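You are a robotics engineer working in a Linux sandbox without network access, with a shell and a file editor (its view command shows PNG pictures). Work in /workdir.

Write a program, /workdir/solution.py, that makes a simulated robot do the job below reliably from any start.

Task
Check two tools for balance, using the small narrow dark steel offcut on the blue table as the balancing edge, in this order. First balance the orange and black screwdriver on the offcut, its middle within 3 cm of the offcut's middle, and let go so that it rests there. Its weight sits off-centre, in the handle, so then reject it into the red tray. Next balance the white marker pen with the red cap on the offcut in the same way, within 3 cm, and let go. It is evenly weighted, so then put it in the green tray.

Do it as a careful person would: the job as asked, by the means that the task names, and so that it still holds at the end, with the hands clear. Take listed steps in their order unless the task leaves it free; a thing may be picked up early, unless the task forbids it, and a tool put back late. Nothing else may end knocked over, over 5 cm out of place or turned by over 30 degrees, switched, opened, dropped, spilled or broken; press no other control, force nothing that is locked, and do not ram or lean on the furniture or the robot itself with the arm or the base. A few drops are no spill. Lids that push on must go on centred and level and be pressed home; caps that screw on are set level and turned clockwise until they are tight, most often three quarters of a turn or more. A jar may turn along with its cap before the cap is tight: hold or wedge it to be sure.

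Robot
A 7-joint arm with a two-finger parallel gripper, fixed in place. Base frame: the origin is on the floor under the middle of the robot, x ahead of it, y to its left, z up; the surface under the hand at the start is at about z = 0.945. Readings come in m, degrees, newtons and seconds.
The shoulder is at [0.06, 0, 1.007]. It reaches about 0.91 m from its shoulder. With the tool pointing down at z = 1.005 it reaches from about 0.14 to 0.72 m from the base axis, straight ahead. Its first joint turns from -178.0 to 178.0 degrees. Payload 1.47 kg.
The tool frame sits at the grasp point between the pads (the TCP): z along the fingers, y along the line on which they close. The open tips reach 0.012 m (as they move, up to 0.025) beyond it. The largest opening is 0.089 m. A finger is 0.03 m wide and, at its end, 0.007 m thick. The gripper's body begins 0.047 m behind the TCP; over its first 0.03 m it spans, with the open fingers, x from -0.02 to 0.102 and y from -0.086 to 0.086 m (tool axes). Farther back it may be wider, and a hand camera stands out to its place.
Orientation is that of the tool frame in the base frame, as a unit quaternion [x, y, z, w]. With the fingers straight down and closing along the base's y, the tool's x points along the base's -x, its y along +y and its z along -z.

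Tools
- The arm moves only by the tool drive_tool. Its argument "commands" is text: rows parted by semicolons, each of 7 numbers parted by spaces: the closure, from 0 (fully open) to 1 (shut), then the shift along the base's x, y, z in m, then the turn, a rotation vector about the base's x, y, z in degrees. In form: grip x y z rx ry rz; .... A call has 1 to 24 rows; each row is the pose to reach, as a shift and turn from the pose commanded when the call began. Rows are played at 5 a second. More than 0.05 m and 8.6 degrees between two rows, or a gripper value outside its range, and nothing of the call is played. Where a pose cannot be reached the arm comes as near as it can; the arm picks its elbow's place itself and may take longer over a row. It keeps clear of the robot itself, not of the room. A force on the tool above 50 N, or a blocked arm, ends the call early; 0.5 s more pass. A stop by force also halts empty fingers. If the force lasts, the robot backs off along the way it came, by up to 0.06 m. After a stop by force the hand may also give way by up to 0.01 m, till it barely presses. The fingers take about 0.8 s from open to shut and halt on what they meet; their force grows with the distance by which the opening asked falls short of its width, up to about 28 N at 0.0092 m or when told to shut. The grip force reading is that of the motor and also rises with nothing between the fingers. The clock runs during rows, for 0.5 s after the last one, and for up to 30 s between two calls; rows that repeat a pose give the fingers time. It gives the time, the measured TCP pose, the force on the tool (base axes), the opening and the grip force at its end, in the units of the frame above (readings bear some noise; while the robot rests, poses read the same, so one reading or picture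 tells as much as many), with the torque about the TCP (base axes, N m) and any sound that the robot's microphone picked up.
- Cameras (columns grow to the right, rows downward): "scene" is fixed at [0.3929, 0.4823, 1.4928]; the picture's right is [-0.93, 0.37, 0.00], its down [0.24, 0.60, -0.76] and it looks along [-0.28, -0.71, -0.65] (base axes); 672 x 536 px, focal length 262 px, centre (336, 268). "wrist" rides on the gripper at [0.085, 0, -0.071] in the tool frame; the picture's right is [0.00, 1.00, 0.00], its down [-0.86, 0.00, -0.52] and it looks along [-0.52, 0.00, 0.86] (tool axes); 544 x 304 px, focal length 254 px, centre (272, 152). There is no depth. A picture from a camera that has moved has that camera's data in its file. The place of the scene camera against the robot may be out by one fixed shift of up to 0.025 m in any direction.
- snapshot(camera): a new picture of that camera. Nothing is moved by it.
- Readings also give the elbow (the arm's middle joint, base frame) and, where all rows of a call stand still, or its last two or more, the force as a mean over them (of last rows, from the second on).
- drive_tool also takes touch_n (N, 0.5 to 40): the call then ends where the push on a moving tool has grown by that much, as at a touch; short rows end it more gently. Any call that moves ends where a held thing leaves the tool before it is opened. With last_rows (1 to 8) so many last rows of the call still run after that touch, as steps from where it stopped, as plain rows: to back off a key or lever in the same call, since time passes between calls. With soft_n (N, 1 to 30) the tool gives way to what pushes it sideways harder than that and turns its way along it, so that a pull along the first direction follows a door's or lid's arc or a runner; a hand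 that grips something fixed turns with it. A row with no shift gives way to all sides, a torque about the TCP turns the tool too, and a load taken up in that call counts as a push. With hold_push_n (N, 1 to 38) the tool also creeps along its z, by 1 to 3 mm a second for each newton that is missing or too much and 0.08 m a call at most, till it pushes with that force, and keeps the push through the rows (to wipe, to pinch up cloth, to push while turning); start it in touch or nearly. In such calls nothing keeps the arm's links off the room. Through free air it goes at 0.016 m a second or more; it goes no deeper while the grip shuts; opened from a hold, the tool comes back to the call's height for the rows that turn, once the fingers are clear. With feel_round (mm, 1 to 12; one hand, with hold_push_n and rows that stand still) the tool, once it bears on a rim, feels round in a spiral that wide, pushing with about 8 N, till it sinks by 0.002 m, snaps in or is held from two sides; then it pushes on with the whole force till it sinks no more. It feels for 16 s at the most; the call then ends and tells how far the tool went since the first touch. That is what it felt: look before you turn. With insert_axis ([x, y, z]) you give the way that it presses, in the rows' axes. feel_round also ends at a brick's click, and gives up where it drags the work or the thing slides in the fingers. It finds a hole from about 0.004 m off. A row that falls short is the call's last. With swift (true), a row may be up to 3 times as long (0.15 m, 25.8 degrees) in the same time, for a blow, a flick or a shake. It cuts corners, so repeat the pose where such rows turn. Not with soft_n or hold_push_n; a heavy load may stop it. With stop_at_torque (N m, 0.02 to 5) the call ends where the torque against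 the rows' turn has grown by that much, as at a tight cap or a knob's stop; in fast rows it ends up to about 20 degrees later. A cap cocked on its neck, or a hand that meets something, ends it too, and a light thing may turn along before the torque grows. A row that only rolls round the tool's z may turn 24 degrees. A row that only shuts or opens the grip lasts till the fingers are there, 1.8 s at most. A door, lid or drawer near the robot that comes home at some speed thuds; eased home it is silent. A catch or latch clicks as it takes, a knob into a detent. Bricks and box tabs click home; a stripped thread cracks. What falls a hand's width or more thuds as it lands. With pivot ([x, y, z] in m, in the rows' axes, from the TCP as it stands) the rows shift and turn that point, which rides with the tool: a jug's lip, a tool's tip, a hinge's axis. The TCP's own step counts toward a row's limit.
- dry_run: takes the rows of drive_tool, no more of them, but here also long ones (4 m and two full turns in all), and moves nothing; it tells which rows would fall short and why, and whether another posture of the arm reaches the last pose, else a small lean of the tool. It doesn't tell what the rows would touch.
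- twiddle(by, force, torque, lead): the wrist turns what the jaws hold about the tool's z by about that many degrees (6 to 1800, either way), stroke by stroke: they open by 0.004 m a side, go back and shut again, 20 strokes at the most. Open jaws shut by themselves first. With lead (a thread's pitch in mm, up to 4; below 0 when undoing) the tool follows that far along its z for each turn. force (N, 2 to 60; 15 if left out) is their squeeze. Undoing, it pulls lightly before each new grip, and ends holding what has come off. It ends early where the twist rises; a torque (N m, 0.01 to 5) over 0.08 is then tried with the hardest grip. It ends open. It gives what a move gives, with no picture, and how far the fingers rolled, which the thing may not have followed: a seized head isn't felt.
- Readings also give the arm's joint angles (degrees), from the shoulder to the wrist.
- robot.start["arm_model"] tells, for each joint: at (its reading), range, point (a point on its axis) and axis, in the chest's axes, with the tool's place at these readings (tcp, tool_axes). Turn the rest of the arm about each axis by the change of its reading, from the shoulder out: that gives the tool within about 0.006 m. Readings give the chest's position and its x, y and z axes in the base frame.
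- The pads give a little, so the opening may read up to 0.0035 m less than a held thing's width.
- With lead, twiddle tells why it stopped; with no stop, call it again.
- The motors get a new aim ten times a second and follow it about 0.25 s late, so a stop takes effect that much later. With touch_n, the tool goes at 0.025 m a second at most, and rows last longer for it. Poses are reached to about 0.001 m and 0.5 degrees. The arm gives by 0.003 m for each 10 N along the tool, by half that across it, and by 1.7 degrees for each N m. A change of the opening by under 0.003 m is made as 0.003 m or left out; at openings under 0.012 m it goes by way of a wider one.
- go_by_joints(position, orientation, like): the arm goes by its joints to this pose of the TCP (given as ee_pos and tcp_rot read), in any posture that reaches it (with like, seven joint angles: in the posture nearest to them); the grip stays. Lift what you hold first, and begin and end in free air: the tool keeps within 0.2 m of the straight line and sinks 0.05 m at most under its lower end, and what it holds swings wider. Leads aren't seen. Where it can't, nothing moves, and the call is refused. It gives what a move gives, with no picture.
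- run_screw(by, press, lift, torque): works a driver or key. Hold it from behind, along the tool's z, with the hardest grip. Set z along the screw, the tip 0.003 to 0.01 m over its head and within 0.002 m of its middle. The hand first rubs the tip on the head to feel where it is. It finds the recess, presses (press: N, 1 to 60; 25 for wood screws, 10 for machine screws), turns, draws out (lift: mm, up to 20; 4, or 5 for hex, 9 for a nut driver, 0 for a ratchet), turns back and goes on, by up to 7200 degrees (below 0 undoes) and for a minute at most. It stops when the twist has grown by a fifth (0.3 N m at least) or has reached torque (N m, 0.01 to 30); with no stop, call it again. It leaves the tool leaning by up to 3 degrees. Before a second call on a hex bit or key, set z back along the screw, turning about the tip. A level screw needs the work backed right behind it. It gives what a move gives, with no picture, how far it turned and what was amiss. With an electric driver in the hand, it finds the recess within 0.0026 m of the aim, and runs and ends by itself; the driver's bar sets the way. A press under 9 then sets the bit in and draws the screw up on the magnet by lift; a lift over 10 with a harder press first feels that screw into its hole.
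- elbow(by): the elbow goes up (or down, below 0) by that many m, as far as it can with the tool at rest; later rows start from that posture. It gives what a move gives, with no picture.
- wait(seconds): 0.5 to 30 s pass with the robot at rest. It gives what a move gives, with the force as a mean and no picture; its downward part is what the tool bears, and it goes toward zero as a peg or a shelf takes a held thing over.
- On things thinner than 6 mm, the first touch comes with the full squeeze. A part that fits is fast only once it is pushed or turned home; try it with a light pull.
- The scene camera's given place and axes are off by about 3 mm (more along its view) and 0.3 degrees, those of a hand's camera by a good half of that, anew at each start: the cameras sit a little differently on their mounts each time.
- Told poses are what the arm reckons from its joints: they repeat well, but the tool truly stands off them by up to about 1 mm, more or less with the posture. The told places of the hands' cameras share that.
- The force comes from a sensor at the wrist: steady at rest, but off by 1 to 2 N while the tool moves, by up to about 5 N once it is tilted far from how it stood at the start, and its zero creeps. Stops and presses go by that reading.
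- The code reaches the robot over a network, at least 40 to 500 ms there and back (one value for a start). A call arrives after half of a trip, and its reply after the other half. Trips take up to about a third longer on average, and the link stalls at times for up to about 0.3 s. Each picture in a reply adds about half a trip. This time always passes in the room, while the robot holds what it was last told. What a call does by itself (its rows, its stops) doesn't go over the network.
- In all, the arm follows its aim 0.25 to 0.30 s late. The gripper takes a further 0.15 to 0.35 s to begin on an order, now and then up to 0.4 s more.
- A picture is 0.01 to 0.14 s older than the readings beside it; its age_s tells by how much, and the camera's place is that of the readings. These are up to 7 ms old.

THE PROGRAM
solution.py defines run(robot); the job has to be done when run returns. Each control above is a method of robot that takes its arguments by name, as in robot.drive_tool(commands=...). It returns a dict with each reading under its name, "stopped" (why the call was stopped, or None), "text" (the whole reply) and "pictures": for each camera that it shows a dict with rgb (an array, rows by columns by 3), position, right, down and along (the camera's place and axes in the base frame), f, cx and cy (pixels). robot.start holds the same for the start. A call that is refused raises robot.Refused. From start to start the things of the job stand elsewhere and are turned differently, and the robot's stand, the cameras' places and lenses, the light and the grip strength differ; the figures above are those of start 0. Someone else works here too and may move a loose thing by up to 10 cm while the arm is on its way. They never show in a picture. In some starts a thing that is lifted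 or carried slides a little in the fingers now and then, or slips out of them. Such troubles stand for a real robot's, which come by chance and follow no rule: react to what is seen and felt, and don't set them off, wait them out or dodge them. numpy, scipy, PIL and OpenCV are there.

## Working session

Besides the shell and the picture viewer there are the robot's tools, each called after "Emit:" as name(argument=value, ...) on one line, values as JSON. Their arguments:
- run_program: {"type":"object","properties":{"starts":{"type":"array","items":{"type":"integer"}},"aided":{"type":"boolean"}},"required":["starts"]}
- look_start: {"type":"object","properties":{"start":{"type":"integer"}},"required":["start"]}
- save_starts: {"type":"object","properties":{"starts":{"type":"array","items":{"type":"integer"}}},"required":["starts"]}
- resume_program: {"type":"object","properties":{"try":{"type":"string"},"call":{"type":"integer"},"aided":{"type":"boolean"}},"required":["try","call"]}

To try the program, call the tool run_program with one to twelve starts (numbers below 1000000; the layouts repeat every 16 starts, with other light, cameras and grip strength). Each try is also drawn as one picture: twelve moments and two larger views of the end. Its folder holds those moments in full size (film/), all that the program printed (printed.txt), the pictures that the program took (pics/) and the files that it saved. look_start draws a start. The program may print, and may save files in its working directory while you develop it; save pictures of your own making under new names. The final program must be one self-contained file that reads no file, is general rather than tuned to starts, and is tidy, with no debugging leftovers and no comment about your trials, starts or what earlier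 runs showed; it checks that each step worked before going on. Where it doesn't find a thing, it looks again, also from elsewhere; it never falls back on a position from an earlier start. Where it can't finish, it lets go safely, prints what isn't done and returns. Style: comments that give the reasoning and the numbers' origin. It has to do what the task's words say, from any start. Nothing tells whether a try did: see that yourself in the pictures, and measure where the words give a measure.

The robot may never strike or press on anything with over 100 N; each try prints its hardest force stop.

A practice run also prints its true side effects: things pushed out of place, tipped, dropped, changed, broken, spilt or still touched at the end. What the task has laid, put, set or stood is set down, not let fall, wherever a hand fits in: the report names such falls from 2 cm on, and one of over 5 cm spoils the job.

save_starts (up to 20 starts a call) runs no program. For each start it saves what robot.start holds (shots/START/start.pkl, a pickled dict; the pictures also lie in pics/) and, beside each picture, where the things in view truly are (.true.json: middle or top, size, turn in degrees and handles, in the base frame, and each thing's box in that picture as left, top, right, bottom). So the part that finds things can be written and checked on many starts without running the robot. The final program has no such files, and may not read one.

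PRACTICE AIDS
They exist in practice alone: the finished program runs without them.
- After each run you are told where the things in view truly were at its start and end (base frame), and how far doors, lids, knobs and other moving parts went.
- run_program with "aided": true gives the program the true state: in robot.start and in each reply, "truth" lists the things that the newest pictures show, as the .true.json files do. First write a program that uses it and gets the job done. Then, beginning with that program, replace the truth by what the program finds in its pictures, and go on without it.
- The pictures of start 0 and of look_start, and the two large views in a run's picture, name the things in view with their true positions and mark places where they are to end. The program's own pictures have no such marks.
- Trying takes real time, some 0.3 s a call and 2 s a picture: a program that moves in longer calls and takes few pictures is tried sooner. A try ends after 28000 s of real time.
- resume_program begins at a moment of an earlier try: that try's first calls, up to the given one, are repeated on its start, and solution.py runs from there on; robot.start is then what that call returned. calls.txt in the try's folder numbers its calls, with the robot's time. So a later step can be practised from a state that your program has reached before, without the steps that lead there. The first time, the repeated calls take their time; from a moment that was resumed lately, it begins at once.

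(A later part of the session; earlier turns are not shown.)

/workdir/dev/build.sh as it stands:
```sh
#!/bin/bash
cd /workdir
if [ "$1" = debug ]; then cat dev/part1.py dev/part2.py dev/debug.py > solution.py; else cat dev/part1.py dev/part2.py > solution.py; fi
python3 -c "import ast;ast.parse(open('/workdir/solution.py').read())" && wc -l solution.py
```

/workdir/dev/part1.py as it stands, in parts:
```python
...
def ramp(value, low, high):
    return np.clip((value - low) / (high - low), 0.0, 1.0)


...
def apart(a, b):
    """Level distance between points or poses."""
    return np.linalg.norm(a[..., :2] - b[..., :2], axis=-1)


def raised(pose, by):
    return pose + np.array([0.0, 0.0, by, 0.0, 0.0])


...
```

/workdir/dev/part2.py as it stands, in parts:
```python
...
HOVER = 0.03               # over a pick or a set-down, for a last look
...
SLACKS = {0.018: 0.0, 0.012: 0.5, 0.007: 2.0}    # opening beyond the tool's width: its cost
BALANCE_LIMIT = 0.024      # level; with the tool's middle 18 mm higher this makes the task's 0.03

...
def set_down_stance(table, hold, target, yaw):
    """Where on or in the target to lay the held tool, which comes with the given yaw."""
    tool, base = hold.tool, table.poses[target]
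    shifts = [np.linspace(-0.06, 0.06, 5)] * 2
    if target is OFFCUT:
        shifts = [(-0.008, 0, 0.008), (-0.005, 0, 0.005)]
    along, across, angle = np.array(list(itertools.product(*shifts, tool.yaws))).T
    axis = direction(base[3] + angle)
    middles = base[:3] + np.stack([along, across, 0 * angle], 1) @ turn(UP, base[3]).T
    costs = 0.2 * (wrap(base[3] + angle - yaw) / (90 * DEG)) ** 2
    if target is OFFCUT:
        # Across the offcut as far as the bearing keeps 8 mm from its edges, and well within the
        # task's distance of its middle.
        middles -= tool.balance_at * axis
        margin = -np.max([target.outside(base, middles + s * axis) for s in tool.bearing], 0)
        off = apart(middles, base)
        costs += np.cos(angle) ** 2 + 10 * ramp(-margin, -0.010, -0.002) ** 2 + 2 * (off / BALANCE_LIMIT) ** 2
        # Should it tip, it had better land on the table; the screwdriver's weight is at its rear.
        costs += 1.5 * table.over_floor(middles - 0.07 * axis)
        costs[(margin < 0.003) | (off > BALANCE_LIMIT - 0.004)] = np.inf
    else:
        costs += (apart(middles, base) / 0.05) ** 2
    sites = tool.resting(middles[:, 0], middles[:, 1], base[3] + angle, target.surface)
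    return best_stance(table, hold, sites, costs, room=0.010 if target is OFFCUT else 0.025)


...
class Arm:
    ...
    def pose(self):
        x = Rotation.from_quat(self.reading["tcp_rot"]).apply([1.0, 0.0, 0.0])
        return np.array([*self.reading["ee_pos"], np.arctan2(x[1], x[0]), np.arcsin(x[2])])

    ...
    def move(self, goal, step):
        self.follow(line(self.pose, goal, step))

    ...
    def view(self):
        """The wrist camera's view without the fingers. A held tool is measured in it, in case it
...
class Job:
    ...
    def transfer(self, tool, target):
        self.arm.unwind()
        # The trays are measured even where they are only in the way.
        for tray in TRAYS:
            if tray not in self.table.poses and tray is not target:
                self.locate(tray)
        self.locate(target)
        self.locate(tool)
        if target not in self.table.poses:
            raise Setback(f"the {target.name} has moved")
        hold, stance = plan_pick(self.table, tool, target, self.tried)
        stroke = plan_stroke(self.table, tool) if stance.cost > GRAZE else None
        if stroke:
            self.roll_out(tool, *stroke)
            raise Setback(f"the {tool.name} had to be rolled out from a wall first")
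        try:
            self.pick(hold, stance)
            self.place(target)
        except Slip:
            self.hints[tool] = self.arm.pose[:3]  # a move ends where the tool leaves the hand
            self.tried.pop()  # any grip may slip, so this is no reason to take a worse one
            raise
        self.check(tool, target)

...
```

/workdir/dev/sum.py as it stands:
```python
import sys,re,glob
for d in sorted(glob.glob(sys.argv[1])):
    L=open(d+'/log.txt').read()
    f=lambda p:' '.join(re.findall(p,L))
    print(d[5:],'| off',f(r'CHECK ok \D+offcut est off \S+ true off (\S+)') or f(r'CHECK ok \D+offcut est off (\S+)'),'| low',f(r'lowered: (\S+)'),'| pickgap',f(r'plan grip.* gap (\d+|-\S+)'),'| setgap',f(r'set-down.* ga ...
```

Emit:
run_program(starts=[80,81,82,83,84,85,86,87,88,89,90,91])

```text
start 80: the program ran to its end; ended at 246 s after 152 calls; force stops 0; side effects: none; picture: runs/034_start80/film.png
truly, at the start (base frame, m): cross screwdriver middle [0.479, -0.154, 0.96], turned -135.0 degrees; steel offcut middle [0.453, 0.006, 0.95], turned -2.0 degrees; red scrap tray middle [0.246, -0.338, 0.975], turned 29.0 degrees; marker pen middle [0.658, 0.19, 0.954], turned -135.0 degrees; green finished work tray middle [0.497, -0.578, 0.965], turned -92.0 degrees; flange nut middle [0.598, -0.287, 0.99], turned -135.0 degrees; clamp bar middle [0.731, -0.154, 0.978], turned -135.0 degrees; steel coupon middle [0.74, -0.163, 0.971], turned -135.0 degrees; flange nut middle [0.669, -0.358, 0.99], turned -135.0 degrees
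truly, at the end (base frame, m): cross screwdriver middle [0.244, -0.339, 0.964], turned 160.0 degrees; steel offcut middle [0.453, 0.007, 0.95], turned -2.0 degrees; red scrap tray middle [0.246, -0.338, 0.975], turned 29.0 degrees; marker pen middle [0.498, -0.582, 0.958], turned -62.0 degrees; green finished work tray middle [0.497, -0.578, 0.965], turned -92.0 degrees; flange nut middle [0.598, -0.287, 0.99], turned -135.0 degrees; flange nut middle [0.669, -0.358, 0.99], turned -135.0 degrees

start 81: the program ran to its end; ended at 268 s after 171 calls; force stops 0; side effects: none; picture: runs/034_start81/film.png
truly, at the start (base frame, m): cross screwdriver middle [0.706, 0.095, 0.96], turned -135.0 degrees; steel offcut middle [0.388, -0.078, 0.95], turned 100.0 degrees; red scrap tray middle [0.214, -0.302, 0.975], turned 33.0 degrees; marker pen middle [0.625, 0.116, 0.954], turned -135.0 degrees; green finished work tray middle [0.451, -0.492, 0.965], turned -39.0 degrees
truly, at the end (base frame, m): cross screwdriver middle [0.215, -0.303, 0.964], turned 84.0 degrees; steel offcut middle [0.388, -0.078, 0.95], turned 100.0 degrees; red scrap tray middle [0.214, -0.302, 0.975], turned 33.0 degrees; marker pen middle [0.452, -0.493, 0.959], turned 150.0 degrees; green finished work tray middle [0.451, -0.492, 0.965], turned -39.0 degrees; flange nut middle [0.598, -0.287, 0.99], turned -135.0 degrees; flange nut middle [0.669, -0.358, 0.99], turned -135.0 degrees; clamp bar middle [0.731, -0.154, 0.978], turned -135.0 degrees; steel clamping fixture middle [0.767, -0.189, 0.976], turned -135.0 degrees; clamp bar middle [0.802, -0.225, 0.978], turned -135.0 degrees
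marker pen to offcut: the marker pen has moved

start 82: the program ran to its end; ended at 254 s after 152 calls; force stops 0; side effects: none; picture: runs/034_start82/film.png
truly, at the start (base frame, m): cross screwdriver middle [0.747, 0.182, 0.96], turned -135.0 degrees; steel offcut middle [0.469, -0.182, 0.95], turned 0.0 degrees; red scrap tray middle [0.278, -0.315, 0.975], turned -36.0 degrees; marker pen middle [0.59, 0.055, 0.954], turned -135.0 degrees; green finished work tray middle [0.535, -0.539, 0.965], turned -33.0 degrees
truly, at the end (base frame, m): cross screwdriver middle [0.276, -0.316, 0.964], turned 154.0 degrees; steel offcut middle [0.469, -0.182, 0.95], turned 0.0 degrees; red scrap tray middle [0.278, -0.315, 0.975], turned -36.0 degrees; marker pen middle [0.536, -0.542, 0.958], turned -63.0 degrees; green finished work tray middle [0.535, -0.539, 0.965], turned -33.0 degrees; flange nut middle [0.669, -0.287, 0.99], turned -135.0 degrees
truly, parts that move: cover glass drawer slides from 0 (shut) to 82 (open) mm: -0 at the start, -0 to -0 on the way, -0 at the end

start 83: the program ran to its end; ended at 257 s after 153 calls; force stops 0; side effects: none; picture: runs/034_start83/film.png
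truly, at the start (base frame, m): cross screwdriver middle [0.584, -0.151, 0.96], turned -135.0 degrees; steel offcut middle [0.636, 0.027, 0.95], turned -7.0 degrees; red scrap tray middle [0.269, -0.339, 0.975], turned -135.0 degrees; marker pen middle [0.466, -0.101, 0.954], turned -135.0 degrees; green finished work tray middle [0.504, -0.585, 0.965], turned -107.0 degrees
truly, at the end (base frame, m): cross screwdriver middle [0.267, -0.341, 0.964], turned 176.0 degrees; steel offcut middle [0.636, 0.027, 0.95], turned -7.0 degrees; red scrap tray middle [0.269, -0.339, 0.975], turned -135.0 degrees; marker pen middle [0.506, -0.582, 0.958], turned 133.0 degrees; green finished work tray middle [0.504, -0.585, 0.965], turned -107.0 degrees; flange nut middle [0.634, -0.322, 0.99], turned -135.0 degrees; flange nut middle [0.704, -0.393, 0.99], turned -135.0 degrees; clamp bar middle [0.767, -0.189, 0.978], turned -135.0 degrees

start 84: the program ran to its end; ended at 273 s after 166 calls; force stops 0; side effects: none; picture: runs/034_start84/film.png
truly, at the start (base frame, m): cross screwdriver middle [0.725, 0.211, 0.96], turned -135.0 degrees; steel offcut middle [0.461, -0.018, 0.95], turned 95.0 degrees; red scrap tray middle [0.243, -0.328, 0.975], turned -49.0 degrees; marker pen middle [0.658, -0.08, 0.954], turned -135.0 degrees; green finished work tray middle [0.565, -0.604, 0.965], turned 153.0 degrees; flange nut middle [0.634, -0.322, 0.99], turned -135.0 degrees
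truly, at the end (base frame, m): cross screwdriver middle [0.242, -0.329, 0.964], turned 171.0 degrees; steel offcut middle [0.461, -0.018, 0.95], turned 95.0 degrees; red scrap tray middle [0.243, -0.328, 0.975], turned -49.0 degrees; marker pen middle [0.539, -0.589, 0.958], turned 133.0 degrees; green finished work tray middle [0.565, -0.604, 0.965], turned 153.0 degrees; flange nut middle [0.634, -0.322, 0.99], turned -135.0 degrees; clamp bar middle [0.767, -0.189, 0.978], turned -135.0 degrees; steel clamping fixture middle [0.802, -0.225, 0.976], turned -135.0 degrees
truly, parts that move: cover glass drawer slides from 0 (shut) to 82 (open) mm: -0 at the start, -0 to -0 on the way, -0 at the end

start 85: the program ran to its end; ended at 254 s after 152 calls; force stops 0; side effects: none; picture: runs/034_start85/film.png
truly, at the start (base frame, m): cross screwdriver middle [0.518, 0.202, 0.96], turned -90.0 degrees; steel offcut middle [0.409, 0.116, 0.95], turned 143.0 degrees; red scrap tray middle [0.498, -0.108, 0.975], turned 158.0 degrees; marker pen middle [0.46, 0.444, 0.954], turned -90.0 degrees; green finished work tray middle [0.82, -0.097, 0.965], turned -77.0 degrees; flange nut middle [0.676, 0.17, 0.99], turned -90.0 degrees; clamp bar middle [0.676, 0.358, 0.978], turned -90.0 degrees; steel coupon middle [0.688, 0.358, 0.971], turned -90.0 degrees; steel clamping fixture middle [0.726, 0.358, 0.976], turned -90.0 degrees
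truly, at the end (base frame, m): cross screwdriver middle [0.497, -0.109, 0.964], turned 169.0 degrees; steel offcut middle [0.409, 0.116, 0.95], turned 143.0 degrees; red scrap tray middle [0.498, -0.108, 0.975], turned 158.0 degrees; marker pen middle [0.819, -0.095, 0.958], turned 174.0 degrees; green finished work tray middle [0.82, -0.097, 0.965], turned -77.0 degrees; flange nut middle [0.676, 0.17, 0.99], turned -90.0 degrees; clamp bar middle [0.676, 0.358, 0.978], turned -90.0 degrees; steel clamping fixture middle [0.726, 0.358, 0.976], turned -90.0 degrees; steel coupon middle [0.764, 0.358, 0.971], turned -90.0 degrees

start 86: the program ran to its end; ended at 293 s after 193 calls; force stops 0; side effects: none; picture: runs/034_start86/film.png
truly, at the start (base frame, m): cross screwdriver middle [0.656, 0.243, 0.96], turned -135.0 degrees; steel offcut middle [0.44, -0.123, 0.95], turned 102.0 degrees; red scrap tray middle [0.265, -0.25, 0.975], turned 51.0 degrees; marker pen middle [0.7, 0.05, 0.954], turned -135.0 degrees; green finished work tray middle [0.506, -0.523, 0.965], turned 129.0 degrees
truly, at the end (base frame, m): cross screwdriver middle [0.262, -0.249, 0.964], turned 101.0 degrees; steel offcut middle [0.44, -0.123, 0.95], turned 102.0 degrees; red scrap tray middle [0.265, -0.25, 0.975], turned 51.0 degrees; marker pen middle [0.503, -0.522, 0.958], turned 129.0 degrees; green finished work tray middle [0.506, -0.523, 0.965], turned 129.0 degrees; flange nut middle [0.598, -0.287, 0.99], turned -135.0 degrees
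screwdriver to offcut: the screwdriver has moved
screwdriver to offcut: the screwdriver slipped out of the fingers

start 87: the program ran to its end; ended at 284 s after 171 calls; force stops 0; side effects: none; picture: runs/034_start87/film.png
truly, at the start (base frame, m): cross screwdriver middle [0.655, 0.061, 0.96], turned -135.0 degrees; steel offcut middle [0.477, -0.137, 0.95], turned 18.0 degrees; red scrap tray middle [0.325, -0.361, 0.975], turned -150.0 degrees; marker pen middle [0.616, -0.104, 0.954], turned -135.0 degrees; green finished work tray middle [0.592, -0.596, 0.965], turned 124.0 degrees; flange nut middle [0.669, -0.287, 0.99], turned -135.0 degrees
truly, at the end (base frame, m): cross screwdriver middle [0.324, -0.361, 0.964], turned 160.0 degrees; steel offcut middle [0.477, -0.137, 0.95], turned 18.0 degrees; red scrap tray middle [0.325, -0.361, 0.975], turned -150.0 degrees; marker pen middle [0.575, -0.568, 0.958], turned 134.0 degrees; green finished work tray middle [0.592, -0.596, 0.965], turned 124.0 degrees
marker pen to offcut: the marker pen has moved

start 88: the program ran to its end; ended at 241 s after 151 calls; force stops 0; side effects: none; picture: runs/034_start88/film.png
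truly, at the start (base frame, m): cross screwdriver middle [0.778, -0.017, 0.96], turned -135.0 degrees; steel offcut middle [0.578, -0.194, 0.95], turned -69.0 degrees; red scrap tray middle [0.27, -0.389, 0.975], turned -44.0 degrees; marker pen middle [0.636, 0.032, 0.954], turned -135.0 degrees; green finished work tray middle [0.506, -0.619, 0.965], turned -32.0 degrees; flange nut middle [0.634, -0.393, 0.99], turned -135.0 degrees
truly, at the end (base frame, m): cross screwdriver middle [0.271, -0.39, 0.964], turned -84.0 degrees; steel offcut middle [0.579, -0.194, 0.95], turned -69.0 degrees; red scrap tray middle [0.27, -0.389, 0.975], turned -44.0 degrees; marker pen middle [0.481, -0.601, 0.958], turned 128.0 degrees; green finished work tray middle [0.506, -0.619, 0.965], turned -32.0 degrees; flange nut middle [0.634, -0.393, 0.99], turned -135.0 degrees; flange nut middle [0.704, -0.464, 0.99], turned -135.0 degrees
truly, parts that move: cover glass drawer slides from 0 (shut) to 82 (open) mm: -0 at the start, -0 to -0 on the way, -0 at the end

start 89: the program ran to its end; ended at 263 s after 155 calls; force stops 0; side effects: none; picture: runs/034_start89/film.png
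truly, at the start (base frame, m): cross screwdriver middle [0.774, 0.066, 0.96], turned -135.0 degrees; steel offcut middle [0.45, -0.095, 0.95], turned 173.0 degrees; red scrap tray middle [0.296, -0.289, 0.975], turned 40.0 degrees; marker pen middle [0.638, 0.013, 0.954], turned -135.0 degrees; green finished work tray middle [0.508, -0.539, 0.965], turned 151.0 degrees
truly, at the end (base frame, m): cross screwdriver middle [0.293, -0.291, 0.964], turned 170.0 degrees; steel offcut middle [0.45, -0.095, 0.95], turned 173.0 degrees; red scrap tray middle [0.296, -0.289, 0.975], turned 40.0 degrees; marker pen middle [0.479, -0.526, 0.958], turned -60.0 degrees; green finished work tray middle [0.508, -0.539, 0.965], turned 151.0 degrees; flange nut middle [0.634, -0.322, 0.99], turned -135.0 degrees; flange nut middle [0.704, -0.393, 0.99], turned -135.0 degrees
truly, parts that move: cover glass drawer slides from 0 (shut) to 82 (open) mm: -0 at the start, -0 to -0 on the way, -0 at the end

start 90: the program ran to its end; ended at 347 s after 174 calls; force stops 0; side effects: none; picture: runs/034_start90/film.png
truly, at the start (base frame, m): cross screwdriver middle [0.513, -0.143, 0.96], turned -135.0 degrees; steel offcut middle [0.373, -0.417, 0.95], turned -133.0 degrees; red scrap tray middle [0.258, -0.329, 0.975], turned -135.0 degrees; marker pen middle [0.631, 0.045, 0.954], turned -135.0 degrees; green finished work tray middle [0.477, -0.643, 0.965], turned -134.0 degrees; flange nut middle [0.563, -0.393, 0.99], turned -135.0 degrees
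truly, at the end (base frame, m): cross screwdriver middle [0.26, -0.328, 0.964], turned 34.0 degrees; steel offcut middle [0.373, -0.417, 0.95], turned -133.0 degrees; red scrap tray middle [0.258, -0.329, 0.975], turned -135.0 degrees; marker pen middle [0.477, -0.642, 0.958], turned 127.0 degrees; green finished work tray middle [0.477, -0.643, 0.965], turned -134.0 degrees; flange nut middle [0.563, -0.393, 0.99], turned -135.0 degrees; flange nut middle [0.634, -0.464, 0.99], turned -135.0 degrees; clamp bar middle [0.696, -0.26, 0.978], turned -135.0 degrees; steel coupon middle [0.705, -0.269, 0.971], turned -135.0 degrees; steel clamping fixture middle [0.731, -0.295, 0.976], turned -135.0 degrees; steel coupon middle [0.758, -0.322, 0.971], turned -135.0 degrees; clamp bar middle [0.767, -0.331, 0.978], turned -135.0 degrees
screwdriver to red tray: the screwdriver slipped out of the fingers
screwdriver to red tray: the arm fell short (stopped in row 1: the held thing left the tool; the commanded pose is now the measured one)

start 91: the program ran to its end; ended at 245 s after 152 calls; force stops 0; side effects: none; picture: runs/034_start91/film.png
truly, at the start (base frame, m): cross screwdriver middle [0.638, 0.072, 0.96], turned -135.0 degrees; steel offcut middle [0.522, -0.103, 0.95], turned 75.0 degrees; red scrap tray middle [0.269, -0.339, 0.975], turned -135.0 degrees; marker pen middle [0.529, 0.026, 0.954], turned -135.0 degrees; green finished work tray middle [0.448, -0.558, 0.965], turned 51.0 degrees
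truly, at the end (base frame, m): cross screwdriver middle [0.267, -0.336, 0.964], turned 175.0 degrees; steel offcut middle [0.522, -0.103, 0.95], turned 75.0 degrees; red scrap tray middle [0.269, -0.339, 0.975], turned -135.0 degrees; marker pen middle [0.449, -0.555, 0.958], turned 131.0 degrees; green finished work tray middle [0.448, -0.558, 0.965], turned 51.0 degrees; flange nut middle [0.634, -0.322, 0.99], turned -135.0 degrees
```

```bash
cd /workdir; python3 dev/sum.py 'runs/034_*'; sed -n '/screwdriver -> red tray/,/marker pen -> offcut/p' runs/034_start90/log.txt | cut -c1-170; grep -B3 -A12 False runs/034_start84/log.txt | cut -c1-170 | head -50
```

```text
034_start80 | off 10.6 0.7 | low -0.5 0.6 0.4 1.5 | pickgap 21 131 115 151 | setgap 131 24 132 43 | grips -0.015 -0.015 0.000 0.000 | F  |  
034_start81 | off 13.1 2.1 | low 0.3 0.4 -0.4 1.0 | pickgap 23 55 89 53 63 | setgap 54 24 63 49 | grips -0.015 -0.015 0.000 0.000 0.000 | F  |  
034_start82 | off 11.1 1.9 | low -0.0 0.6 -0.5 1.4 | pickgap 78 52 118 57 | setgap 15 34 45 43 | grips -0.015 -0.015 0.000 0.000 | F  |  
034_start83 | off 10.3 1.9 | low 0.4 0.6 -0.3 0.4 | pickgap 8 79 97 71 | setgap 45 24 85 43 | grips 0.022 -0.015 0.000 0.000 | F  |  
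034_start84 | off 12.5 1.5 | low 0.4 0.5 -0.3 1.9 | pickgap 124 193 4 148 | setgap 151 34 163 30 | grips -0.015 -0.015 0.000 0.000 | F offcut offcut offcut |  
034_start85 | off 13.1 1.6 | low 0.8 0.1 -0.6 0.7 | pickgap 10 18 54 14 | setgap 39 34 29 36 | grips 0.022 -0.015 0.000 0.000 | F  |  
034_start86 | off 11.7 1.1 | low 1.1 0.0 -0.6 6.1 | pickgap 105 75 73 14 11 19 | setgap 16 16 24 11 52 | grips -0.015 -0.015 -0.015 -0.015 0.000 0.000 | F  |  
034_start87 | off 8.9 1.2 | low 0.5 0.6 -1.0 0.9 | pickgap 81 66 12 43 55 | setgap 10 24 46 28 | grips -0.015 -0.015 0.000 0.000 0.000 | F  |  
034_start88 | off 14.8 0.5 | low -0.4 0.7 -0.5 0.5 | pickgap 8 24 116 20 | setgap 11 33 21 30 | grips -0.015 -0.015 0.000 0.000 | F  |  
034_start89 | off 10.7 1.5 | low -0.3 -0.2 0.5 1.0 | pickgap 18 53 64 67 | setgap 11 24 43 33 | grips -0.015 -0.015 0.000 0.000 | F  |  
034_start90 | off 7.7 9.7 | low 0.5 0.8 0.3 1.1 | pickgap 52 6 5 84 4 | setgap 4 27 4 36 | grips -0.047 -0.047 -0.047 0.000 0.000 | F  |  
034_start91 | off 11.0 3.1 | low 1.0 1.2 -0.4 0.7 | pickgap 32 37 51 85 | setgap 39 24 49 38 | grips -0.015 -0.015 0.000 0.000 | F  |  
[ 45 100.2] === transfer screwdriver -> red tray
[ 51 107.3]   look red tray [ 0.256 -0.33   0.975] 0.33 True q [-62 -17  -4  97   0  90  -7]
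[ 51 107.3] located red tray (0.257 -0.330 0.9750 yaw 45 pitch 0.0) -
[ 55 113.4]   look screwdriver [ 0.378 -0.413  0.958] 0.22 True q [-56 -20   9 130   1  43   6]
[ 55 113.4] located screwdriver (0.378 -0.413 0.9667 yaw 57 pitch -2.1) -
[ 55 113.4] plan grip -0.047 sign 1 lean 12 cost 5.2 open 0.0405 (0.351 -0.454 0.9865 yaw 57 pitch 9.0) gap 6.2
[ 63 132.4]   stop: stopped in row 4: the held thing left the tool; the commanded pose is  z 1.0164 F [0.0, 0.1, 0.0]
[ 63 132.4] SETBACK the screwdriver slipped out of the fingers
[ 64 133.5]   stop: stopped in row 1: the held thing left the tool; the commanded pose is  z 1.0291 F [-0.3, 0.0, 0.2]
[ 64 133.5] SETBACK the arm fell short (stopped in row 1: the held thing left the tool; the commanded pose is now the measured one)
[ 66 137.1] === transfer screwdriver -> red tray
[ 72 146.3]   look red tray [ 0.257 -0.33   0.975] 0.33 True q [-57 -17  -8  97  -1  89  -5]
[ 72 146.3] located red tray (0.256 -0.330 0.9750 yaw 45 pitch 0.0) -
[ 76 152.3]   look screwdriver [ 0.359 -0.436  0.958] 0.22 True q [-51 -19   2 130  -4  42   9]
[ 76 152.3] located screwdriver (0.372 -0.417 0.9666 yaw 57 pitch -2.3) -
[ 76 152.3] plan grip -0.047 sign 1 lean 12 cost 5.8 open 0.0405 (0.346 -0.458 0.9865 yaw 57 pitch 9.0) gap 5.5
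[ 85 171.4]   held: middle [45.973  0.    26.194] lean 12.0 open 0.0336 -
[ 85 171.4] picked; opening 0.0336 force 27.6 q [ -46   16  -18   88   13   81 -124]
[ 85 171.4] set-down cost 0.4 open 0.0515 rel -10 off 0.0 gap 27.6
[ 85 171.4] carry 51 62 73 84 95 106 106 106 106 106 106 106 106 106 106
[ 88 179.8]   held: middle [45.973 -0.    26.194] lean 12.0 open 0.0336 -
[ 91 187.0]   stop: stopped in row 10: the force on the tool changed by as much as was ask z 0.9813 F [-0.1, 0.1, 0.2]
[ 91 187.0] lowered: 0.8 mm high (0.256 -0.330 0.9618 yaw 35 pitch -3.0) q [ -51  -15  -19  129    4   67 -106]
[100 202.7]   look screwdriver [ 0.257 -0.331  0.958] 0.22 True q [-64 -29  10 127   4  71   4]
[100 202.7] located screwdriver (0.257 -0.330 0.9588 yaw 34 pitch -3.7) -
[100 202.7] CHECK ok screwdriver red tray est off 0.8 
[101 205.5] === transfer marker pen -> offcut
[  7  13.7] located red tray (0.243 -0.328 0.9750 yaw 131 pitch 0.0) -
[ 11  19.8]   look green tray [ 0.567 -0.611  0.965] 0.33 True q [-28  28 -28  58  13  66  -1]
[ 11  19.8] located green tray (0.566 -0.604 0.9650 yaw 153 pitch 0.0) -
[ 15  29.8]   look offcut [0.786 0.257 0.95 ] 0.22 False q [22 26  2 79 -5 44  7]
[ 21  47.0]   look offcut [0.787 0.257 0.95 ] 0.22 False q [28 26 -5 78  0 44  4]
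[ 25  52.3]   look offcut [0.783 0.253 0.95 ] 0.22 False q [21 25 -8 80  8 44 -9]
[ 29  58.6]   look offcut [ 0.463 -0.035  0.95 ] 0.22 True q [ 14 -30 -22 128 -11  67   2]
[ 29  58.6] located offcut (0.461 -0.018 0.9500 yaw 96 pitch 0.0) -
[ 33  64.7]   look screwdriver [0.727 0.212 0.958] 0.22 True q [ 33  11 -12  98   0  40   5]
[ 33  64.7] located screwdriver (0.727 0.212 0.9557 yaw -135 pitch -3.8) -
[ 33  64.7] plan grip -0.015 sign -1 lean 24 cost 0.7 open 0.0460 (0.733 0.219 0.9773 yaw 45 pitch 27.0) gap 124.6
[ 42  79.3]   held: middle [-17.41   -0.     13.059] lean 24.0 open 0.0275 -
[ 42  79.3] picked; opening 0.0275 force 27.7 q [ 19  30  -5  78  21  50 -41]
[ 42  79.3] set-down cost 1.5 open 0.0460 rel 150 off 12.2 gap 151.2
[ 42  79.3] carry 39 39 39 51 66 81 81 81 81 81 85 85 85 86 86 86 86 86 71 56 41 40
[ 45  85.4]   held: middle [-17.41   -0.     13.059] lean 24.0 open 0.0275 -
[ 48  91.3]   stop: stopped in row 11: the force on the tool changed by as much as was ask z 0.9877 F [0.1, -0.1, 0.4]
[ 48  91.3] lowered: 0.4 mm high (0.452 -0.027 0.9678 yaw -114 pitch -3.0) q [ -2 -19 -13 136  26  60 -92]
```

```bash
cd /workdir; python3 - <<'EOF'
s=open('dev/part2.py').read()
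def rep(a,b):
    global s
    assert s.count(a)==1,(a,s.count(a))
    s=s.replace(a,b)
rep("BALANCE_LIMIT = 0.024      # level; with the tool's middle 18 mm higher this makes the task's 0.03",
    "BALANCE_LIMIT = 0.022      # level; with the tool's middle 0.02 higher this makes the task's 0.03")
rep("+ 2 * (off / BALANCE_LIMIT) ** 2","+ 1.7 * (off / BALANCE_LIMIT) ** 2")
rep("(off > BALANCE_LIMIT - 0.004)","(off > BALANCE_LIMIT - 0.003)")
rep('''        except Slip:
            self.hints[tool] = self.arm.pose[:3]  # a move ends where the tool leaves the hand
''','''        except Slip:
            self.hints[tool] = self.arm.pose[:3]  # a move ends where the tool leaves the hand
''')
open('dev/part2.py','w').write(s)
EOF
awk 'length>110 {print FILENAME": "FNR": "length}' dev/part1.py dev/part2.py; dev/build.sh; sed -n 449,480p solution.py; sed -n 590,612p solution.py; sed -n 955,1075p solution.py
```

```text
dev/part2.py: 255: 112
1121 solution.py


# ---------------------------------------------------------------------------------------------
# What is known of the table
# ---------------------------------------------------------------------------------------------

LOOK_RADIUS = 0.22  # round the point looked at: a thing moved by 0.1 m and half a screwdriver
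CENTRED = 0.05      # so near to that point a thing is whole in both views, and seen from above
CELL = 0.002        # of the map from above
PLATE_TOP, STUD_TOP = TABLE_Z + 0.026, TABLE_Z + 0.065  # of the clamping fixture on the table


def convex(mask):
    """The filled convex hull of a mask. An empty one tells nothing, and so rules out no cell."""
    if not mask.any():
        return np.ones_like(mask)
    return cv2.fillConvexPoly(np.zeros_like(mask), cv2.convexHull(cv2.findNonZero(mask)), 1)


class Table:
    """The things as last measured by the wrist camera, and a map of whatever else is in the way."""

    def __init__(self, scene, trays):
        self.poses = {}
        self.cells = level_grid((0.0, 0.0), WORK_RADIUS + LOOK_RADIUS, CELL, TABLE_Z)
        self.mapped = np.zeros(self.cells.shape[:2], bool)
        self.cluttered = self.mapped.copy()
        self.clutter_distance = np.ones(self.cells.shape[:2])
        # The floor is not blue either, so clutter only counts within the table's outline. That
        # is drawn in by 0.05 m in all, since the scene camera's error grows by its slanting view.
        blue = (scene.sample(self.cells, BLUE) > 0.5).astype(np.uint8)
        outline = convex(cv2.erode(blue, np.ones((21, 21))))


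# ---------------------------------------------------------------------------------------------
# Planning. Costs are scaled so that 1 is a slight drawback.
# ---------------------------------------------------------------------------------------------

GRAZE = 11                 # the cost of no clearance at all
TRAVEL_Z = TABLE_Z + 0.12  # the tips and a held tool then pass 25 mm over tray rims and studs
HOVER = 0.03               # over a pick or a set-down, for a last look
CARRY_STEP = 0.02          # a row; at 0.1 m/s a tool that slips is not thrown far
WALL_GAP = 0.004           # between the fingertips and a wall: twice the camera's usual error
LEANS = np.array([0, 12, 24, 32, 40, 48]) * DEG  # each 10 degrees gain up to 0.04 m of reach
PITCH_RANGE = (-20 * DEG, 55 * DEG)              # beyond it the camera or the housing is lowest
SLACKS = {0.018: 0.0, 0.012: 0.5, 0.007: 2.0}    # opening beyond the tool's width: its cost
BALANCE_LIMIT = 0.022      # level; with the tool's middle 0.02 higher this makes the task's 0.03


class Hold(namedtuple("Hold", "tool grip sign lean middle")):
    """How a tool sits in the hand. sign is 1 with its tip on the camera's side, else -1; lean is
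    the hand's pitch against it; middle is its middle in the tool frame."""

    @classmethod
    def planned(cls, tool, grip, sign, lean):
                yield self.hints[thing]

    def locate(self, thing):
        """Measure a thing with the wrist camera, from where it is in the middle of the views."""
        distance = 0.33 if thing in TRAYS and not self.arm.hold else 0.22
        for point in self.leads(thing):
            for _ in range(3):
                if not self.look(thing, np.array([*point[:2], TABLE_Z + thing.rest_height]), distance):
                    break
                if apart(self.hints[thing], point) < CENTRED:
                    return
                point = self.hints[thing]
        raise Setback(f"the {thing.name} is nowhere to be seen")

    def pick(self, hold, stance):
        arm, tool = self.arm, hold.tool
        self.tried.append((hold, stance))
        arm.travel(stance.hand)
        arm.set_opening(stance.opening)
        blocked = arm.feel(raised(stance.hand, HOVER), step=0.005) > 0.004
        # Someone may have moved it while the hand was on its way. The fingers have up to 9 mm a side.
        fit = refine(tool, [arm.view()], stance.site)
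        turned = abs(fit.pose[3] - stance.site[3])
        if fit.quality < 0.4 or apart(fit.pose, stance.site) > 0.006 or turned > 4 * DEG:
            raise Setback(f"the {tool.name} has moved")
        if blocked or arm.feel(stance.hand, step=0.003) > hold.grip.sink - 0.002:
            raise Setback(f"the fingers met something by the {tool.name}")
        arm.set_opening(0.0)
        # The pads give by up to 3.5 mm, and the handle's width varies by 3 mm as it lies.
        if not max(EMPTY, hold.grip.width - 0.007) < arm.reading["opening"] < hold.grip.width + 0.005:
            arm.set_opening(stance.opening)
            raise Setback(f"the fingers did not close on the {tool.name}")
        del self.table.poses[tool]
        arm.take(hold)
        arm.move(raised(stance.hand, HOVER), step=0.008)
        arm.view()

    def roll_out(self, tool, hand, way):
        """Roll a tool out from a wall till a finger fits between. It goes half as far as the tips,
        which must not run off its top, so a stroke uses a share of their reach over it. The shares
        vary: the marker falls back from its clip unless one stroke takes it all the way over."""
        arm, first = self.arm, self.table.poses[tool]
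        for share in (0.7, 0.7, 0.85, 0.85, 0.5, 0.85, 0.85, 0.85):
            gained = (self.table.poses[tool] - first) @ way
            if gained > 0.018 or apart(self.table.poses[tool], first) > 0.03:
                return
            arm.travel(hand)
            arm.set_opening(0.0)
            arm.feel(raised(hand, 0.012), step=0.005)
            if arm.reading["stopped"] or not 0.001 < arm.feel(raised(hand, -0.004), step=0.0012) < 0.009:
                return  # on the wall's top, or beside the tool
            reach = tool.radius(tool.balance_at) - WALL_GAP + max(0.0, gained)
            pressed = raised(arm.pose, -0.001)  # 1 mm past the touch they press with 3 N
            arm.move(pressed, step=0.001)
            arm.move(pressed + 2 * share * reach * way, step=0.002)
            arm.move(raised(arm.pose, 0.012), step=0.004)
            self.locate(tool)

    def lower(self, site):
        """Lower the held tool till it bears; return how high over the site that was.
        The last rows of 1.2 mm keep the push after the late stop to about 6 N."""
        arm, hand = self.arm, self.arm.hold.hand_pose(site)
        if arm.feel(raised(hand, 0.010), step=0.003) < 0.002:
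            arm.feel(raised(hand, -0.03), step=0.0012)
        return arm.pose[2] - hand[2]

    def let_go(self, opening):
        arm = self.arm
        self.hints[arm.hold.tool] = arm.hold.tool_pose(arm.pose)[:3]
        arm.hold = None
        arm.set_opening(opening)
        arm.move(overhead(arm.pose, arm.pose[2] + HOVER), step=0.006)

    def place(self, target):
        arm, table = self.arm, self.table
        for again in range(3):
            if again:
                self.locate(target)
            base = table.poses[target]
            stance = set_down_stance(table, arm.hold, target, arm.hold.tool_pose(arm.pose)[3])
            if not stance:
                break
            hover = raised(stance.hand, HOVER)
            arm.follow(plan_carry(table, arm.hold, arm.pose, hover))
            if arm.feel(hover, step=0.005) > 0.004:
                continue
            # The tool may have slid on the way, or someone may have moved the target.
            fit = refine(target, [arm.view()], base)
            if fit.seen > 0.2 and (fit.quality < 0.3 or apart(fit.pose, base) > 2 * target.blur):
                continue
            arm.move(raised(arm.hold.hand_pose(stance.site), HOVER), step=0.005)
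            # Higher, it bears on something else; lower, there is nothing under it.
            if -0.015 < self.lower(stance.site) < 0.010:
                self.let_go(stance.opening)
                return
        raise Setback(f"the {arm.hold.tool.name} could not be laid on the {target.name}")

    def free_hand(self):
        """Rise and open. A tool that is still held is first laid back where it came from."""
        arm = self.arm
        if arm.hold:
            origin = self.tried[-1][1]
            with contextlib.suppress(Setback):
                arm.travel(arm.hold.hand_pose(origin.site))
            with contextlib.suppress(Setback):
                if arm.hold:
                    self.lower(origin.site)
                    self.let_go(origin.opening)
        arm.travel()
        arm.set_opening(FULL_OPENING)

    def check(self, tool, target):
        """Leave the tool to itself for a while, then see that it lies as the task asks."""
        self.free_hand()
        self.arm.reading = self.robot.wait(seconds=2)
        self.locate(tool)
        if self.table.ground(tool)[0] is not target or self.table.flat_pose(tool) is None:
            raise Setback(f"the {tool.name} does not lie flat on the {target.name}")
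        if target is OFFCUT and apart(self.table.poses[tool], self.table.poses[target]) > BALANCE_LIMIT:
            raise Setback(f"the {tool.name} is too far from the offcut's middle")
```

```bash
cd /workdir; python3 - <<'EOF'
s=open('dev/part2.py').read()
def rep(a,b):
    global s
    assert s.count(a)==1,(a,s.count(a))
    s=s.replace(a,b)
rep("        costs += np.cos(angle) ** 2 + 10 * ramp(-margin, -0.010, -0.002) ** 2 + 1.7 * (off / BALANCE_LIMIT) ** 2\n",
    "        costs += np.cos(angle) ** 2 + 10 * ramp(-margin, -0.010, -0.002) ** 2\n        costs += 1.7 * (off / BALANCE_LIMIT) ** 2\n")
rep("""        arm.move(raised(stance.hand, HOVER), step=0.008)
        arm.view()
""","""        arm.move(raised(stance.hand, HOVER), step=0.008)
        arm.view()  # how it hangs decides how high it has to be carried
""")
rep("""            if gained > 0.018 or apart(self.table.poses[tool], first) > 0.03:
                return
""","""            if gained > 0.018 or apart(self.table.poses[tool], first) > 0.03:
                return  # a finger of 15 mm now fits, or the tool has gone elsewhere
""")
rep("""        # Someone may have moved it while the hand was on its way. The fingers have up to 9 mm a side.
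""","""        # Someone may have moved it while the hand was on its way. The fingers allow 9 mm at best.
""")
rep("""            # Higher, it bears on something else; lower, there is nothing under it.
""","""            # Higher, it bears on something else; lower, there is nothing under it. The bounds allow
            # for a tool that has swung in the fingers, and keep any drop under 10 mm.
""")
open('dev/part2.py','w').write(s)
EOF
awk 'length>110 {print FILENAME": "FNR": "length}' dev/part1.py dev/part2.py; dev/build.sh; grep -n "open(\|truth\|LOG\|pickle" solution.py; cp solution.py dev/final_a.py; md5sum solution.py
```

```text
1123 solution.py
7ee31855c4341d0326e4825b02e79b0e  solution.py
```

Emit:
run_program(starts=[92,93,94,95,96,97,98,99,100,101,102,103])

```text
start 92: the program ran to its end; ended at 252 s after 151 calls; force stops 0; side effects: none; picture: runs/035_start92/film.png
truly, at the start (base frame, m): cross screwdriver middle [0.498, 0.006, 0.96], turned -135.0 degrees; steel offcut middle [0.513, -0.143, 0.95], turned -46.0 degrees; red scrap tray middle [0.26, -0.286, 0.975], turned -132.0 degrees; marker pen middle [0.703, 0.222, 0.954], turned -135.0 degrees; green finished work tray middle [0.449, -0.562, 0.965], turned 136.0 degrees
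truly, at the end (base frame, m): cross screwdriver middle [0.261, -0.284, 0.964], turned 98.0 degrees; steel offcut middle [0.513, -0.143, 0.95], turned -46.0 degrees; red scrap tray middle [0.26, -0.286, 0.975], turned -132.0 degrees; marker pen middle [0.451, -0.558, 0.958], turned 126.0 degrees; green finished work tray middle [0.449, -0.562, 0.965], turned 136.0 degrees; flange nut middle [0.634, -0.322, 0.99], turned -135.0 degrees

start 93: the program ran to its end; ended at 317 s after 171 calls; force stops 0; side effects: none; picture: runs/035_start93/film.png
truly, at the start (base frame, m): cross screwdriver middle [0.825, 0.089, 0.96], turned -135.0 degrees; steel offcut middle [0.552, -0.143, 0.95], turned -137.0 degrees; red scrap tray middle [0.289, -0.303, 0.975], turned -52.0 degrees; marker pen middle [0.56, 0.013, 0.954], turned -135.0 degrees; green finished work tray middle [0.467, -0.563, 0.965], turned -39.0 degrees; flange nut middle [0.634, -0.322, 0.99], turned -135.0 degrees; clamp bar middle [0.767, -0.189, 0.978], turned -135.0 degrees
truly, at the end (base frame, m): cross screwdriver middle [0.287, -0.302, 0.964], turned 158.0 degrees; steel offcut middle [0.552, -0.143, 0.95], turned -137.0 degrees; red scrap tray middle [0.289, -0.303, 0.975], turned -52.0 degrees; marker pen middle [0.443, -0.542, 0.958], turned 152.0 degrees; green finished work tray middle [0.467, -0.563, 0.965], turned -39.0 degrees; flange nut middle [0.634, -0.322, 0.99], turned -135.0 degrees
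truly, parts that move: cover glass drawer slides from 0 (shut) to 82 (open) mm: -0 at the start, -0 to -0 on the way, -0 at the end
screwdriver to offcut: the screwdriver has moved

start 94: the program ran to its end; ended at 251 s after 171 calls; force stops 0; side effects: none; picture: runs/035_start94/film.png
truly, at the start (base frame, m): cross screwdriver middle [0.662, 0.04, 0.96], turned -135.0 degrees; steel offcut middle [0.38, -0.159, 0.95], turned -45.0 degrees; red scrap tray middle [0.229, -0.291, 0.975], turned -138.0 degrees; marker pen middle [0.501, 0.057, 0.954], turned -135.0 degrees; green finished work tray middle [0.496, -0.548, 0.965], turned -131.0 degrees; flange nut middle [0.598, -0.287, 0.99], turned -135.0 degrees
truly, at the end (base frame, m): cross screwdriver middle [0.228, -0.291, 0.964], turned 172.0 degrees; steel offcut middle [0.38, -0.159, 0.95], turned -45.0 degrees; red scrap tray middle [0.229, -0.291, 0.975], turned -138.0 degrees; marker pen middle [0.495, -0.547, 0.958], turned 149.0 degrees; green finished work tray middle [0.496, -0.548, 0.965], turned -131.0 degrees; flange nut middle [0.598, -0.287, 0.99], turned -135.0 degrees; flange nut middle [0.669, -0.358, 0.99], turned -135.0 degrees; clamp bar middle [0.731, -0.154, 0.978], turned -135.0 degrees; steel clamping fixture middle [0.767, -0.189, 0.976], turned -135.0 degrees; steel coupon middle [0.793, -0.216, 0.971], turned -135.0 degrees; clamp bar middle [0.802, -0.225, 0.978], turned -135.0 degrees
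marker pen to offcut: the marker pen has moved

start 95: the program ran to its end; ended at 261 s after 172 calls; force stops 0; side effects: none; picture: runs/035_start95/film.png
truly, at the start (base frame, m): cross screwdriver middle [0.525, 0.024, 0.96], turned -135.0 degrees; steel offcut middle [0.357, -0.098, 0.95], turned -112.0 degrees; red scrap tray middle [0.244, -0.302, 0.975], turned -130.0 degrees; marker pen middle [0.454, -0.147, 0.954], turned -135.0 degrees; green finished work tray middle [0.512, -0.581, 0.965], turned -100.0 degrees; flange nut middle [0.634, -0.322, 0.99], turned -135.0 degrees
truly, at the end (base frame, m): cross screwdriver middle [0.245, -0.3, 0.964], turned 99.0 degrees; steel offcut middle [0.357, -0.098, 0.95], turned -112.0 degrees; red scrap tray middle [0.244, -0.302, 0.975], turned -130.0 degrees; marker pen middle [0.513, -0.578, 0.958], turned 130.0 degrees; green finished work tray middle [0.512, -0.581, 0.965], turned -100.0 degrees; flange nut middle [0.634, -0.322, 0.99], turned -135.0 degrees; flange nut middle [0.704, -0.393, 0.99], turned -135.0 degrees; clamp bar middle [0.767, -0.189, 0.978], turned -135.0 degrees; steel coupon middle [0.775, -0.198, 0.971], turned -135.0 degrees
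screwdriver to offcut: the screwdriver has moved

start 96: the program ran to its end; ended at 241 s after 152 calls; force stops 0; side effects: none; picture: runs/035_start96/film.png
truly, at the start (base frame, m): cross screwdriver middle [0.48, -0.154, 0.96], turned -135.0 degrees; steel offcut middle [0.453, 0.006, 0.95], turned -2.0 degrees; red scrap tray middle [0.246, -0.338, 0.975], turned 29.0 degrees; marker pen middle [0.658, 0.19, 0.954], turned -135.0 degrees; green finished work tray middle [0.497, -0.578, 0.965], turned -92.0 degrees; flange nut middle [0.598, -0.287, 0.99], turned -135.0 degrees; clamp bar middle [0.731, -0.154, 0.978], turned -135.0 degrees; steel coupon middle [0.74, -0.163, 0.971], turned -135.0 degrees
truly, at the end (base frame, m): cross screwdriver middle [0.244, -0.338, 0.964], turned 160.0 degrees; steel offcut middle [0.453, 0.007, 0.95], turned -2.0 degrees; red scrap tray middle [0.246, -0.338, 0.975], turned 29.0 degrees; marker pen middle [0.497, -0.58, 0.958], turned -62.0 degrees; green finished work tray middle [0.497, -0.578, 0.965], turned -92.0 degrees

start 97: the program ran to its end; ended at 229 s after 151 calls; force stops 0; side effects: none; picture: runs/035_start97/film.png
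truly, at the start (base frame, m): cross screwdriver middle [0.706, 0.095, 0.96], turned -135.0 degrees; steel offcut middle [0.388, -0.078, 0.95], turned 100.0 degrees; red scrap tray middle [0.214, -0.302, 0.975], turned 33.0 degrees; marker pen middle [0.625, 0.116, 0.954], turned -135.0 degrees; green finished work tray middle [0.451, -0.492, 0.965], turned -39.0 degrees; flange nut middle [0.598, -0.287, 0.99], turned -135.0 degrees
truly, at the end (base frame, m): cross screwdriver middle [0.212, -0.3, 0.964], turned 83.0 degrees; red scrap tray middle [0.214, -0.302, 0.975], turned 33.0 degrees; marker pen middle [0.451, -0.49, 0.958], turned 150.0 degrees; green finished work tray middle [0.451, -0.492, 0.965], turned -39.0 degrees; flange nut middle [0.598, -0.287, 0.99], turned -135.0 degrees; flange nut middle [0.669, -0.358, 0.99], turned -135.0 degrees; clamp bar middle [0.731, -0.154, 0.978], turned -135.0 degrees; steel coupon middle [0.74, -0.163, 0.971], turned -135.0 degrees; steel clamping fixture middle [0.767, -0.189, 0.976], turned -135.0 degrees; steel coupon middle [0.793, -0.216, 0.971], turned -135.0 degrees; clamp bar middle [0.802, -0.225, 0.978], turned -135.0 degrees

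start 98: the program ran to its end; ended at 407 s after 212 calls; force stops 0; side effects: none; picture: runs/035_start98/film.png
truly, at the start (base frame, m): cross screwdriver middle [0.747, 0.182, 0.96], turned -135.0 degrees; steel offcut middle [0.469, -0.182, 0.95], turned 0.0 degrees; red scrap tray middle [0.278, -0.315, 0.975], turned -36.0 degrees; marker pen middle [0.59, 0.055, 0.954], turned -135.0 degrees; green finished work tray middle [0.535, -0.539, 0.965], turned -33.0 degrees; flange nut middle [0.669, -0.287, 0.99], turned -135.0 degrees
truly, at the end (base frame, m): cross screwdriver middle [0.276, -0.316, 0.964], turned 154.0 degrees; steel offcut middle [0.469, -0.182, 0.95], turned 0.0 degrees; red scrap tray middle [0.278, -0.315, 0.975], turned -36.0 degrees; marker pen middle [0.534, -0.54, 0.957], turned -63.0 degrees; green finished work tray middle [0.535, -0.539, 0.965], turned -33.0 degrees; flange nut middle [0.669, -0.287, 0.99], turned -135.0 degrees; flange nut middle [0.74, -0.358, 0.99], turned -135.0 degrees; clamp bar middle [0.802, -0.154, 0.978], turned -135.0 degrees
marker pen to offcut: the marker pen slipped out of the fingers

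start 99: the program ran to its end; ended at 270 s after 173 calls; force stops 0; side effects: none; picture: runs/035_start99/film.png
truly, at the start (base frame, m): cross screwdriver middle [0.584, -0.151, 0.96], turned -135.0 degrees; steel offcut middle [0.636, 0.027, 0.95], turned -7.0 degrees; red scrap tray middle [0.269, -0.339, 0.975], turned -135.0 degrees; marker pen middle [0.466, -0.101, 0.954], turned -135.0 degrees; green finished work tray middle [0.504, -0.585, 0.965], turned -107.0 degrees; flange nut middle [0.634, -0.322, 0.99], turned -135.0 degrees; flange nut middle [0.704, -0.393, 0.99], turned -135.0 degrees
truly, at the end (base frame, m): cross screwdriver middle [0.265, -0.339, 0.964], turned 175.0 degrees; steel offcut middle [0.637, 0.027, 0.95], turned -7.0 degrees; red scrap tray middle [0.269, -0.339, 0.975], turned -135.0 degrees; marker pen middle [0.503, -0.582, 0.958], turned 133.0 degrees; green finished work tray middle [0.504, -0.585, 0.965], turned -107.0 degrees; flange nut middle [0.634, -0.322, 0.99], turned -135.0 degrees; flange nut middle [0.704, -0.393, 0.99], turned -135.0 degrees; clamp bar middle [0.767, -0.19, 0.978], turned -135.0 degrees; steel coupon middle [0.775, -0.198, 0.971], turned -135.0 degrees
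marker pen to offcut: the marker pen has moved

start 100: the program ran to its end; ended at 312 s after 182 calls; force stops 0; side effects: none; picture: runs/035_start100/film.png
truly, at the start (base frame, m): cross screwdriver middle [0.725, 0.211, 0.96], turned -135.0 degrees; steel offcut middle [0.461, -0.018, 0.95], turned 95.0 degrees; red scrap tray middle [0.243, -0.328, 0.975], turned -49.0 degrees; marker pen middle [0.658, -0.08, 0.954], turned -135.0 degrees; green finished work tray middle [0.565, -0.604, 0.965], turned 153.0 degrees; flange nut middle [0.634, -0.322, 0.99], turned -135.0 degrees
truly, at the end (base frame, m): cross screwdriver middle [0.242, -0.328, 0.964], turned 171.0 degrees; steel offcut middle [0.46, -0.018, 0.95], turned 96.0 degrees; red scrap tray middle [0.243, -0.328, 0.975], turned -49.0 degrees; marker pen middle [0.539, -0.589, 0.958], turned 134.0 degrees; green finished work tray middle [0.565, -0.604, 0.965], turned 153.0 degrees; flange nut middle [0.704, -0.393, 0.99], turned -135.0 degrees
truly, parts that move: cover glass drawer slides from 0 (shut) to 82 (open) mm: -0 at the start, -0 to -0 on the way, -0 at the end

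start 101: the program ran to its end; ended at 228 s after 152 calls; force stops 0; side effects: none; picture: runs/035_start101/film.png
truly, at the start (base frame, m): cross screwdriver middle [0.518, 0.202, 0.96], turned -90.0 degrees; steel offcut middle [0.409, 0.116, 0.95], turned 143.0 degrees; red scrap tray middle [0.503, -0.114, 0.975], turned 159.0 degrees; marker pen middle [0.46, 0.444, 0.954], turned -90.0 degrees; green finished work tray middle [0.82, -0.097, 0.965], turned -77.0 degrees; flange nut middle [0.676, 0.17, 0.99], turned -90.0 degrees
truly, at the end (base frame, m): cross screwdriver middle [0.502, -0.115, 0.964], turned 169.0 degrees; steel offcut middle [0.409, 0.116, 0.95], turned 143.0 degrees; red scrap tray middle [0.503, -0.114, 0.975], turned 159.0 degrees; marker pen middle [0.818, -0.096, 0.958], turned 173.0 degrees; green finished work tray middle [0.82, -0.097, 0.965], turned -77.0 degrees; flange nut middle [0.676, 0.17, 0.99], turned -90.0 degrees; flange nut middle [0.776, 0.17, 0.99], turned -90.0 degrees; clamp bar middle [0.676, 0.358, 0.978], turned -90.0 degrees; steel coupon middle [0.688, 0.358, 0.971], turned -90.0 degrees; steel clamping fixture middle [0.726, 0.358, 0.976], turned -90.0 degrees

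start 102: the program ran to its end; ended at 264 s after 171 calls; force stops 0; side effects: none; picture: runs/035_start102/film.png
truly, at the start (base frame, m): cross screwdriver middle [0.656, 0.243, 0.96], turned -135.0 degrees; steel offcut middle [0.44, -0.123, 0.95], turned 102.0 degrees; red scrap tray middle [0.264, -0.252, 0.975], turned 51.0 degrees; marker pen middle [0.7, 0.049, 0.954], turned -135.0 degrees; green finished work tray middle [0.506, -0.523, 0.965], turned 129.0 degrees; flange nut middle [0.598, -0.287, 0.99], turned -135.0 degrees
truly, at the end (base frame, m): cross screwdriver middle [0.263, -0.251, 0.964], turned 101.0 degrees; steel offcut middle [0.44, -0.123, 0.95], turned 102.0 degrees; red scrap tray middle [0.264, -0.252, 0.975], turned 51.0 degrees; marker pen middle [0.506, -0.521, 0.959], turned 129.0 degrees; green finished work tray middle [0.506, -0.523, 0.965], turned 129.0 degrees; flange nut middle [0.598, -0.287, 0.99], turned -135.0 degrees; flange nut middle [0.669, -0.358, 0.99], turned -135.0 degrees; clamp bar middle [0.731, -0.154, 0.978], turned -135.0 degrees; steel coupon middle [0.74, -0.163, 0.971], turned -135.0 degrees; steel clamping fixture middle [0.767, -0.19, 0.976], turned -135.0 degrees; steel coupon middle [0.793, -0.216, 0.971], turned -135.0 degrees; clamp bar middle [0.802, -0.225, 0.978], turned -135.0 degrees
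truly, parts that move: cover glass drawer slides from 0 (shut) to 82 (open) mm: -0 at the start, -0 to -0 on the way, -0 at the end
marker pen to offcut: the marker pen has moved

start 103: the program ran to its end; ended at 263 s after 151 calls; force stops 0; side effects: none; picture: runs/035_start103/film.png
truly, at the start (base frame, m): cross screwdriver middle [0.655, 0.061, 0.96], turned -135.0 degrees; steel offcut middle [0.477, -0.137, 0.95], turned 18.0 degrees; red scrap tray middle [0.325, -0.361, 0.975], turned -150.0 degrees; marker pen middle [0.616, -0.104, 0.954], turned -135.0 degrees; green finished work tray middle [0.592, -0.596, 0.965], turned 124.0 degrees
truly, at the end (base frame, m): cross screwdriver middle [0.322, -0.359, 0.964], turned 161.0 degrees; steel offcut middle [0.477, -0.137, 0.95], turned 18.0 degrees; red scrap tray middle [0.325, -0.361, 0.975], turned -150.0 degrees; marker pen middle [0.576, -0.568, 0.958], turned 134.0 degrees; green finished work tray middle [0.592, -0.596, 0.965], turned 124.0 degrees; flange nut middle [0.669, -0.287, 0.99], turned -135.0 degrees; flange nut middle [0.74, -0.358, 0.99], turned -135.0 degrees; clamp bar middle [0.802, -0.154, 0.978], turned -135.0 degrees; steel coupon middle [0.811, -0.163, 0.971], turned -135.0 degrees
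```

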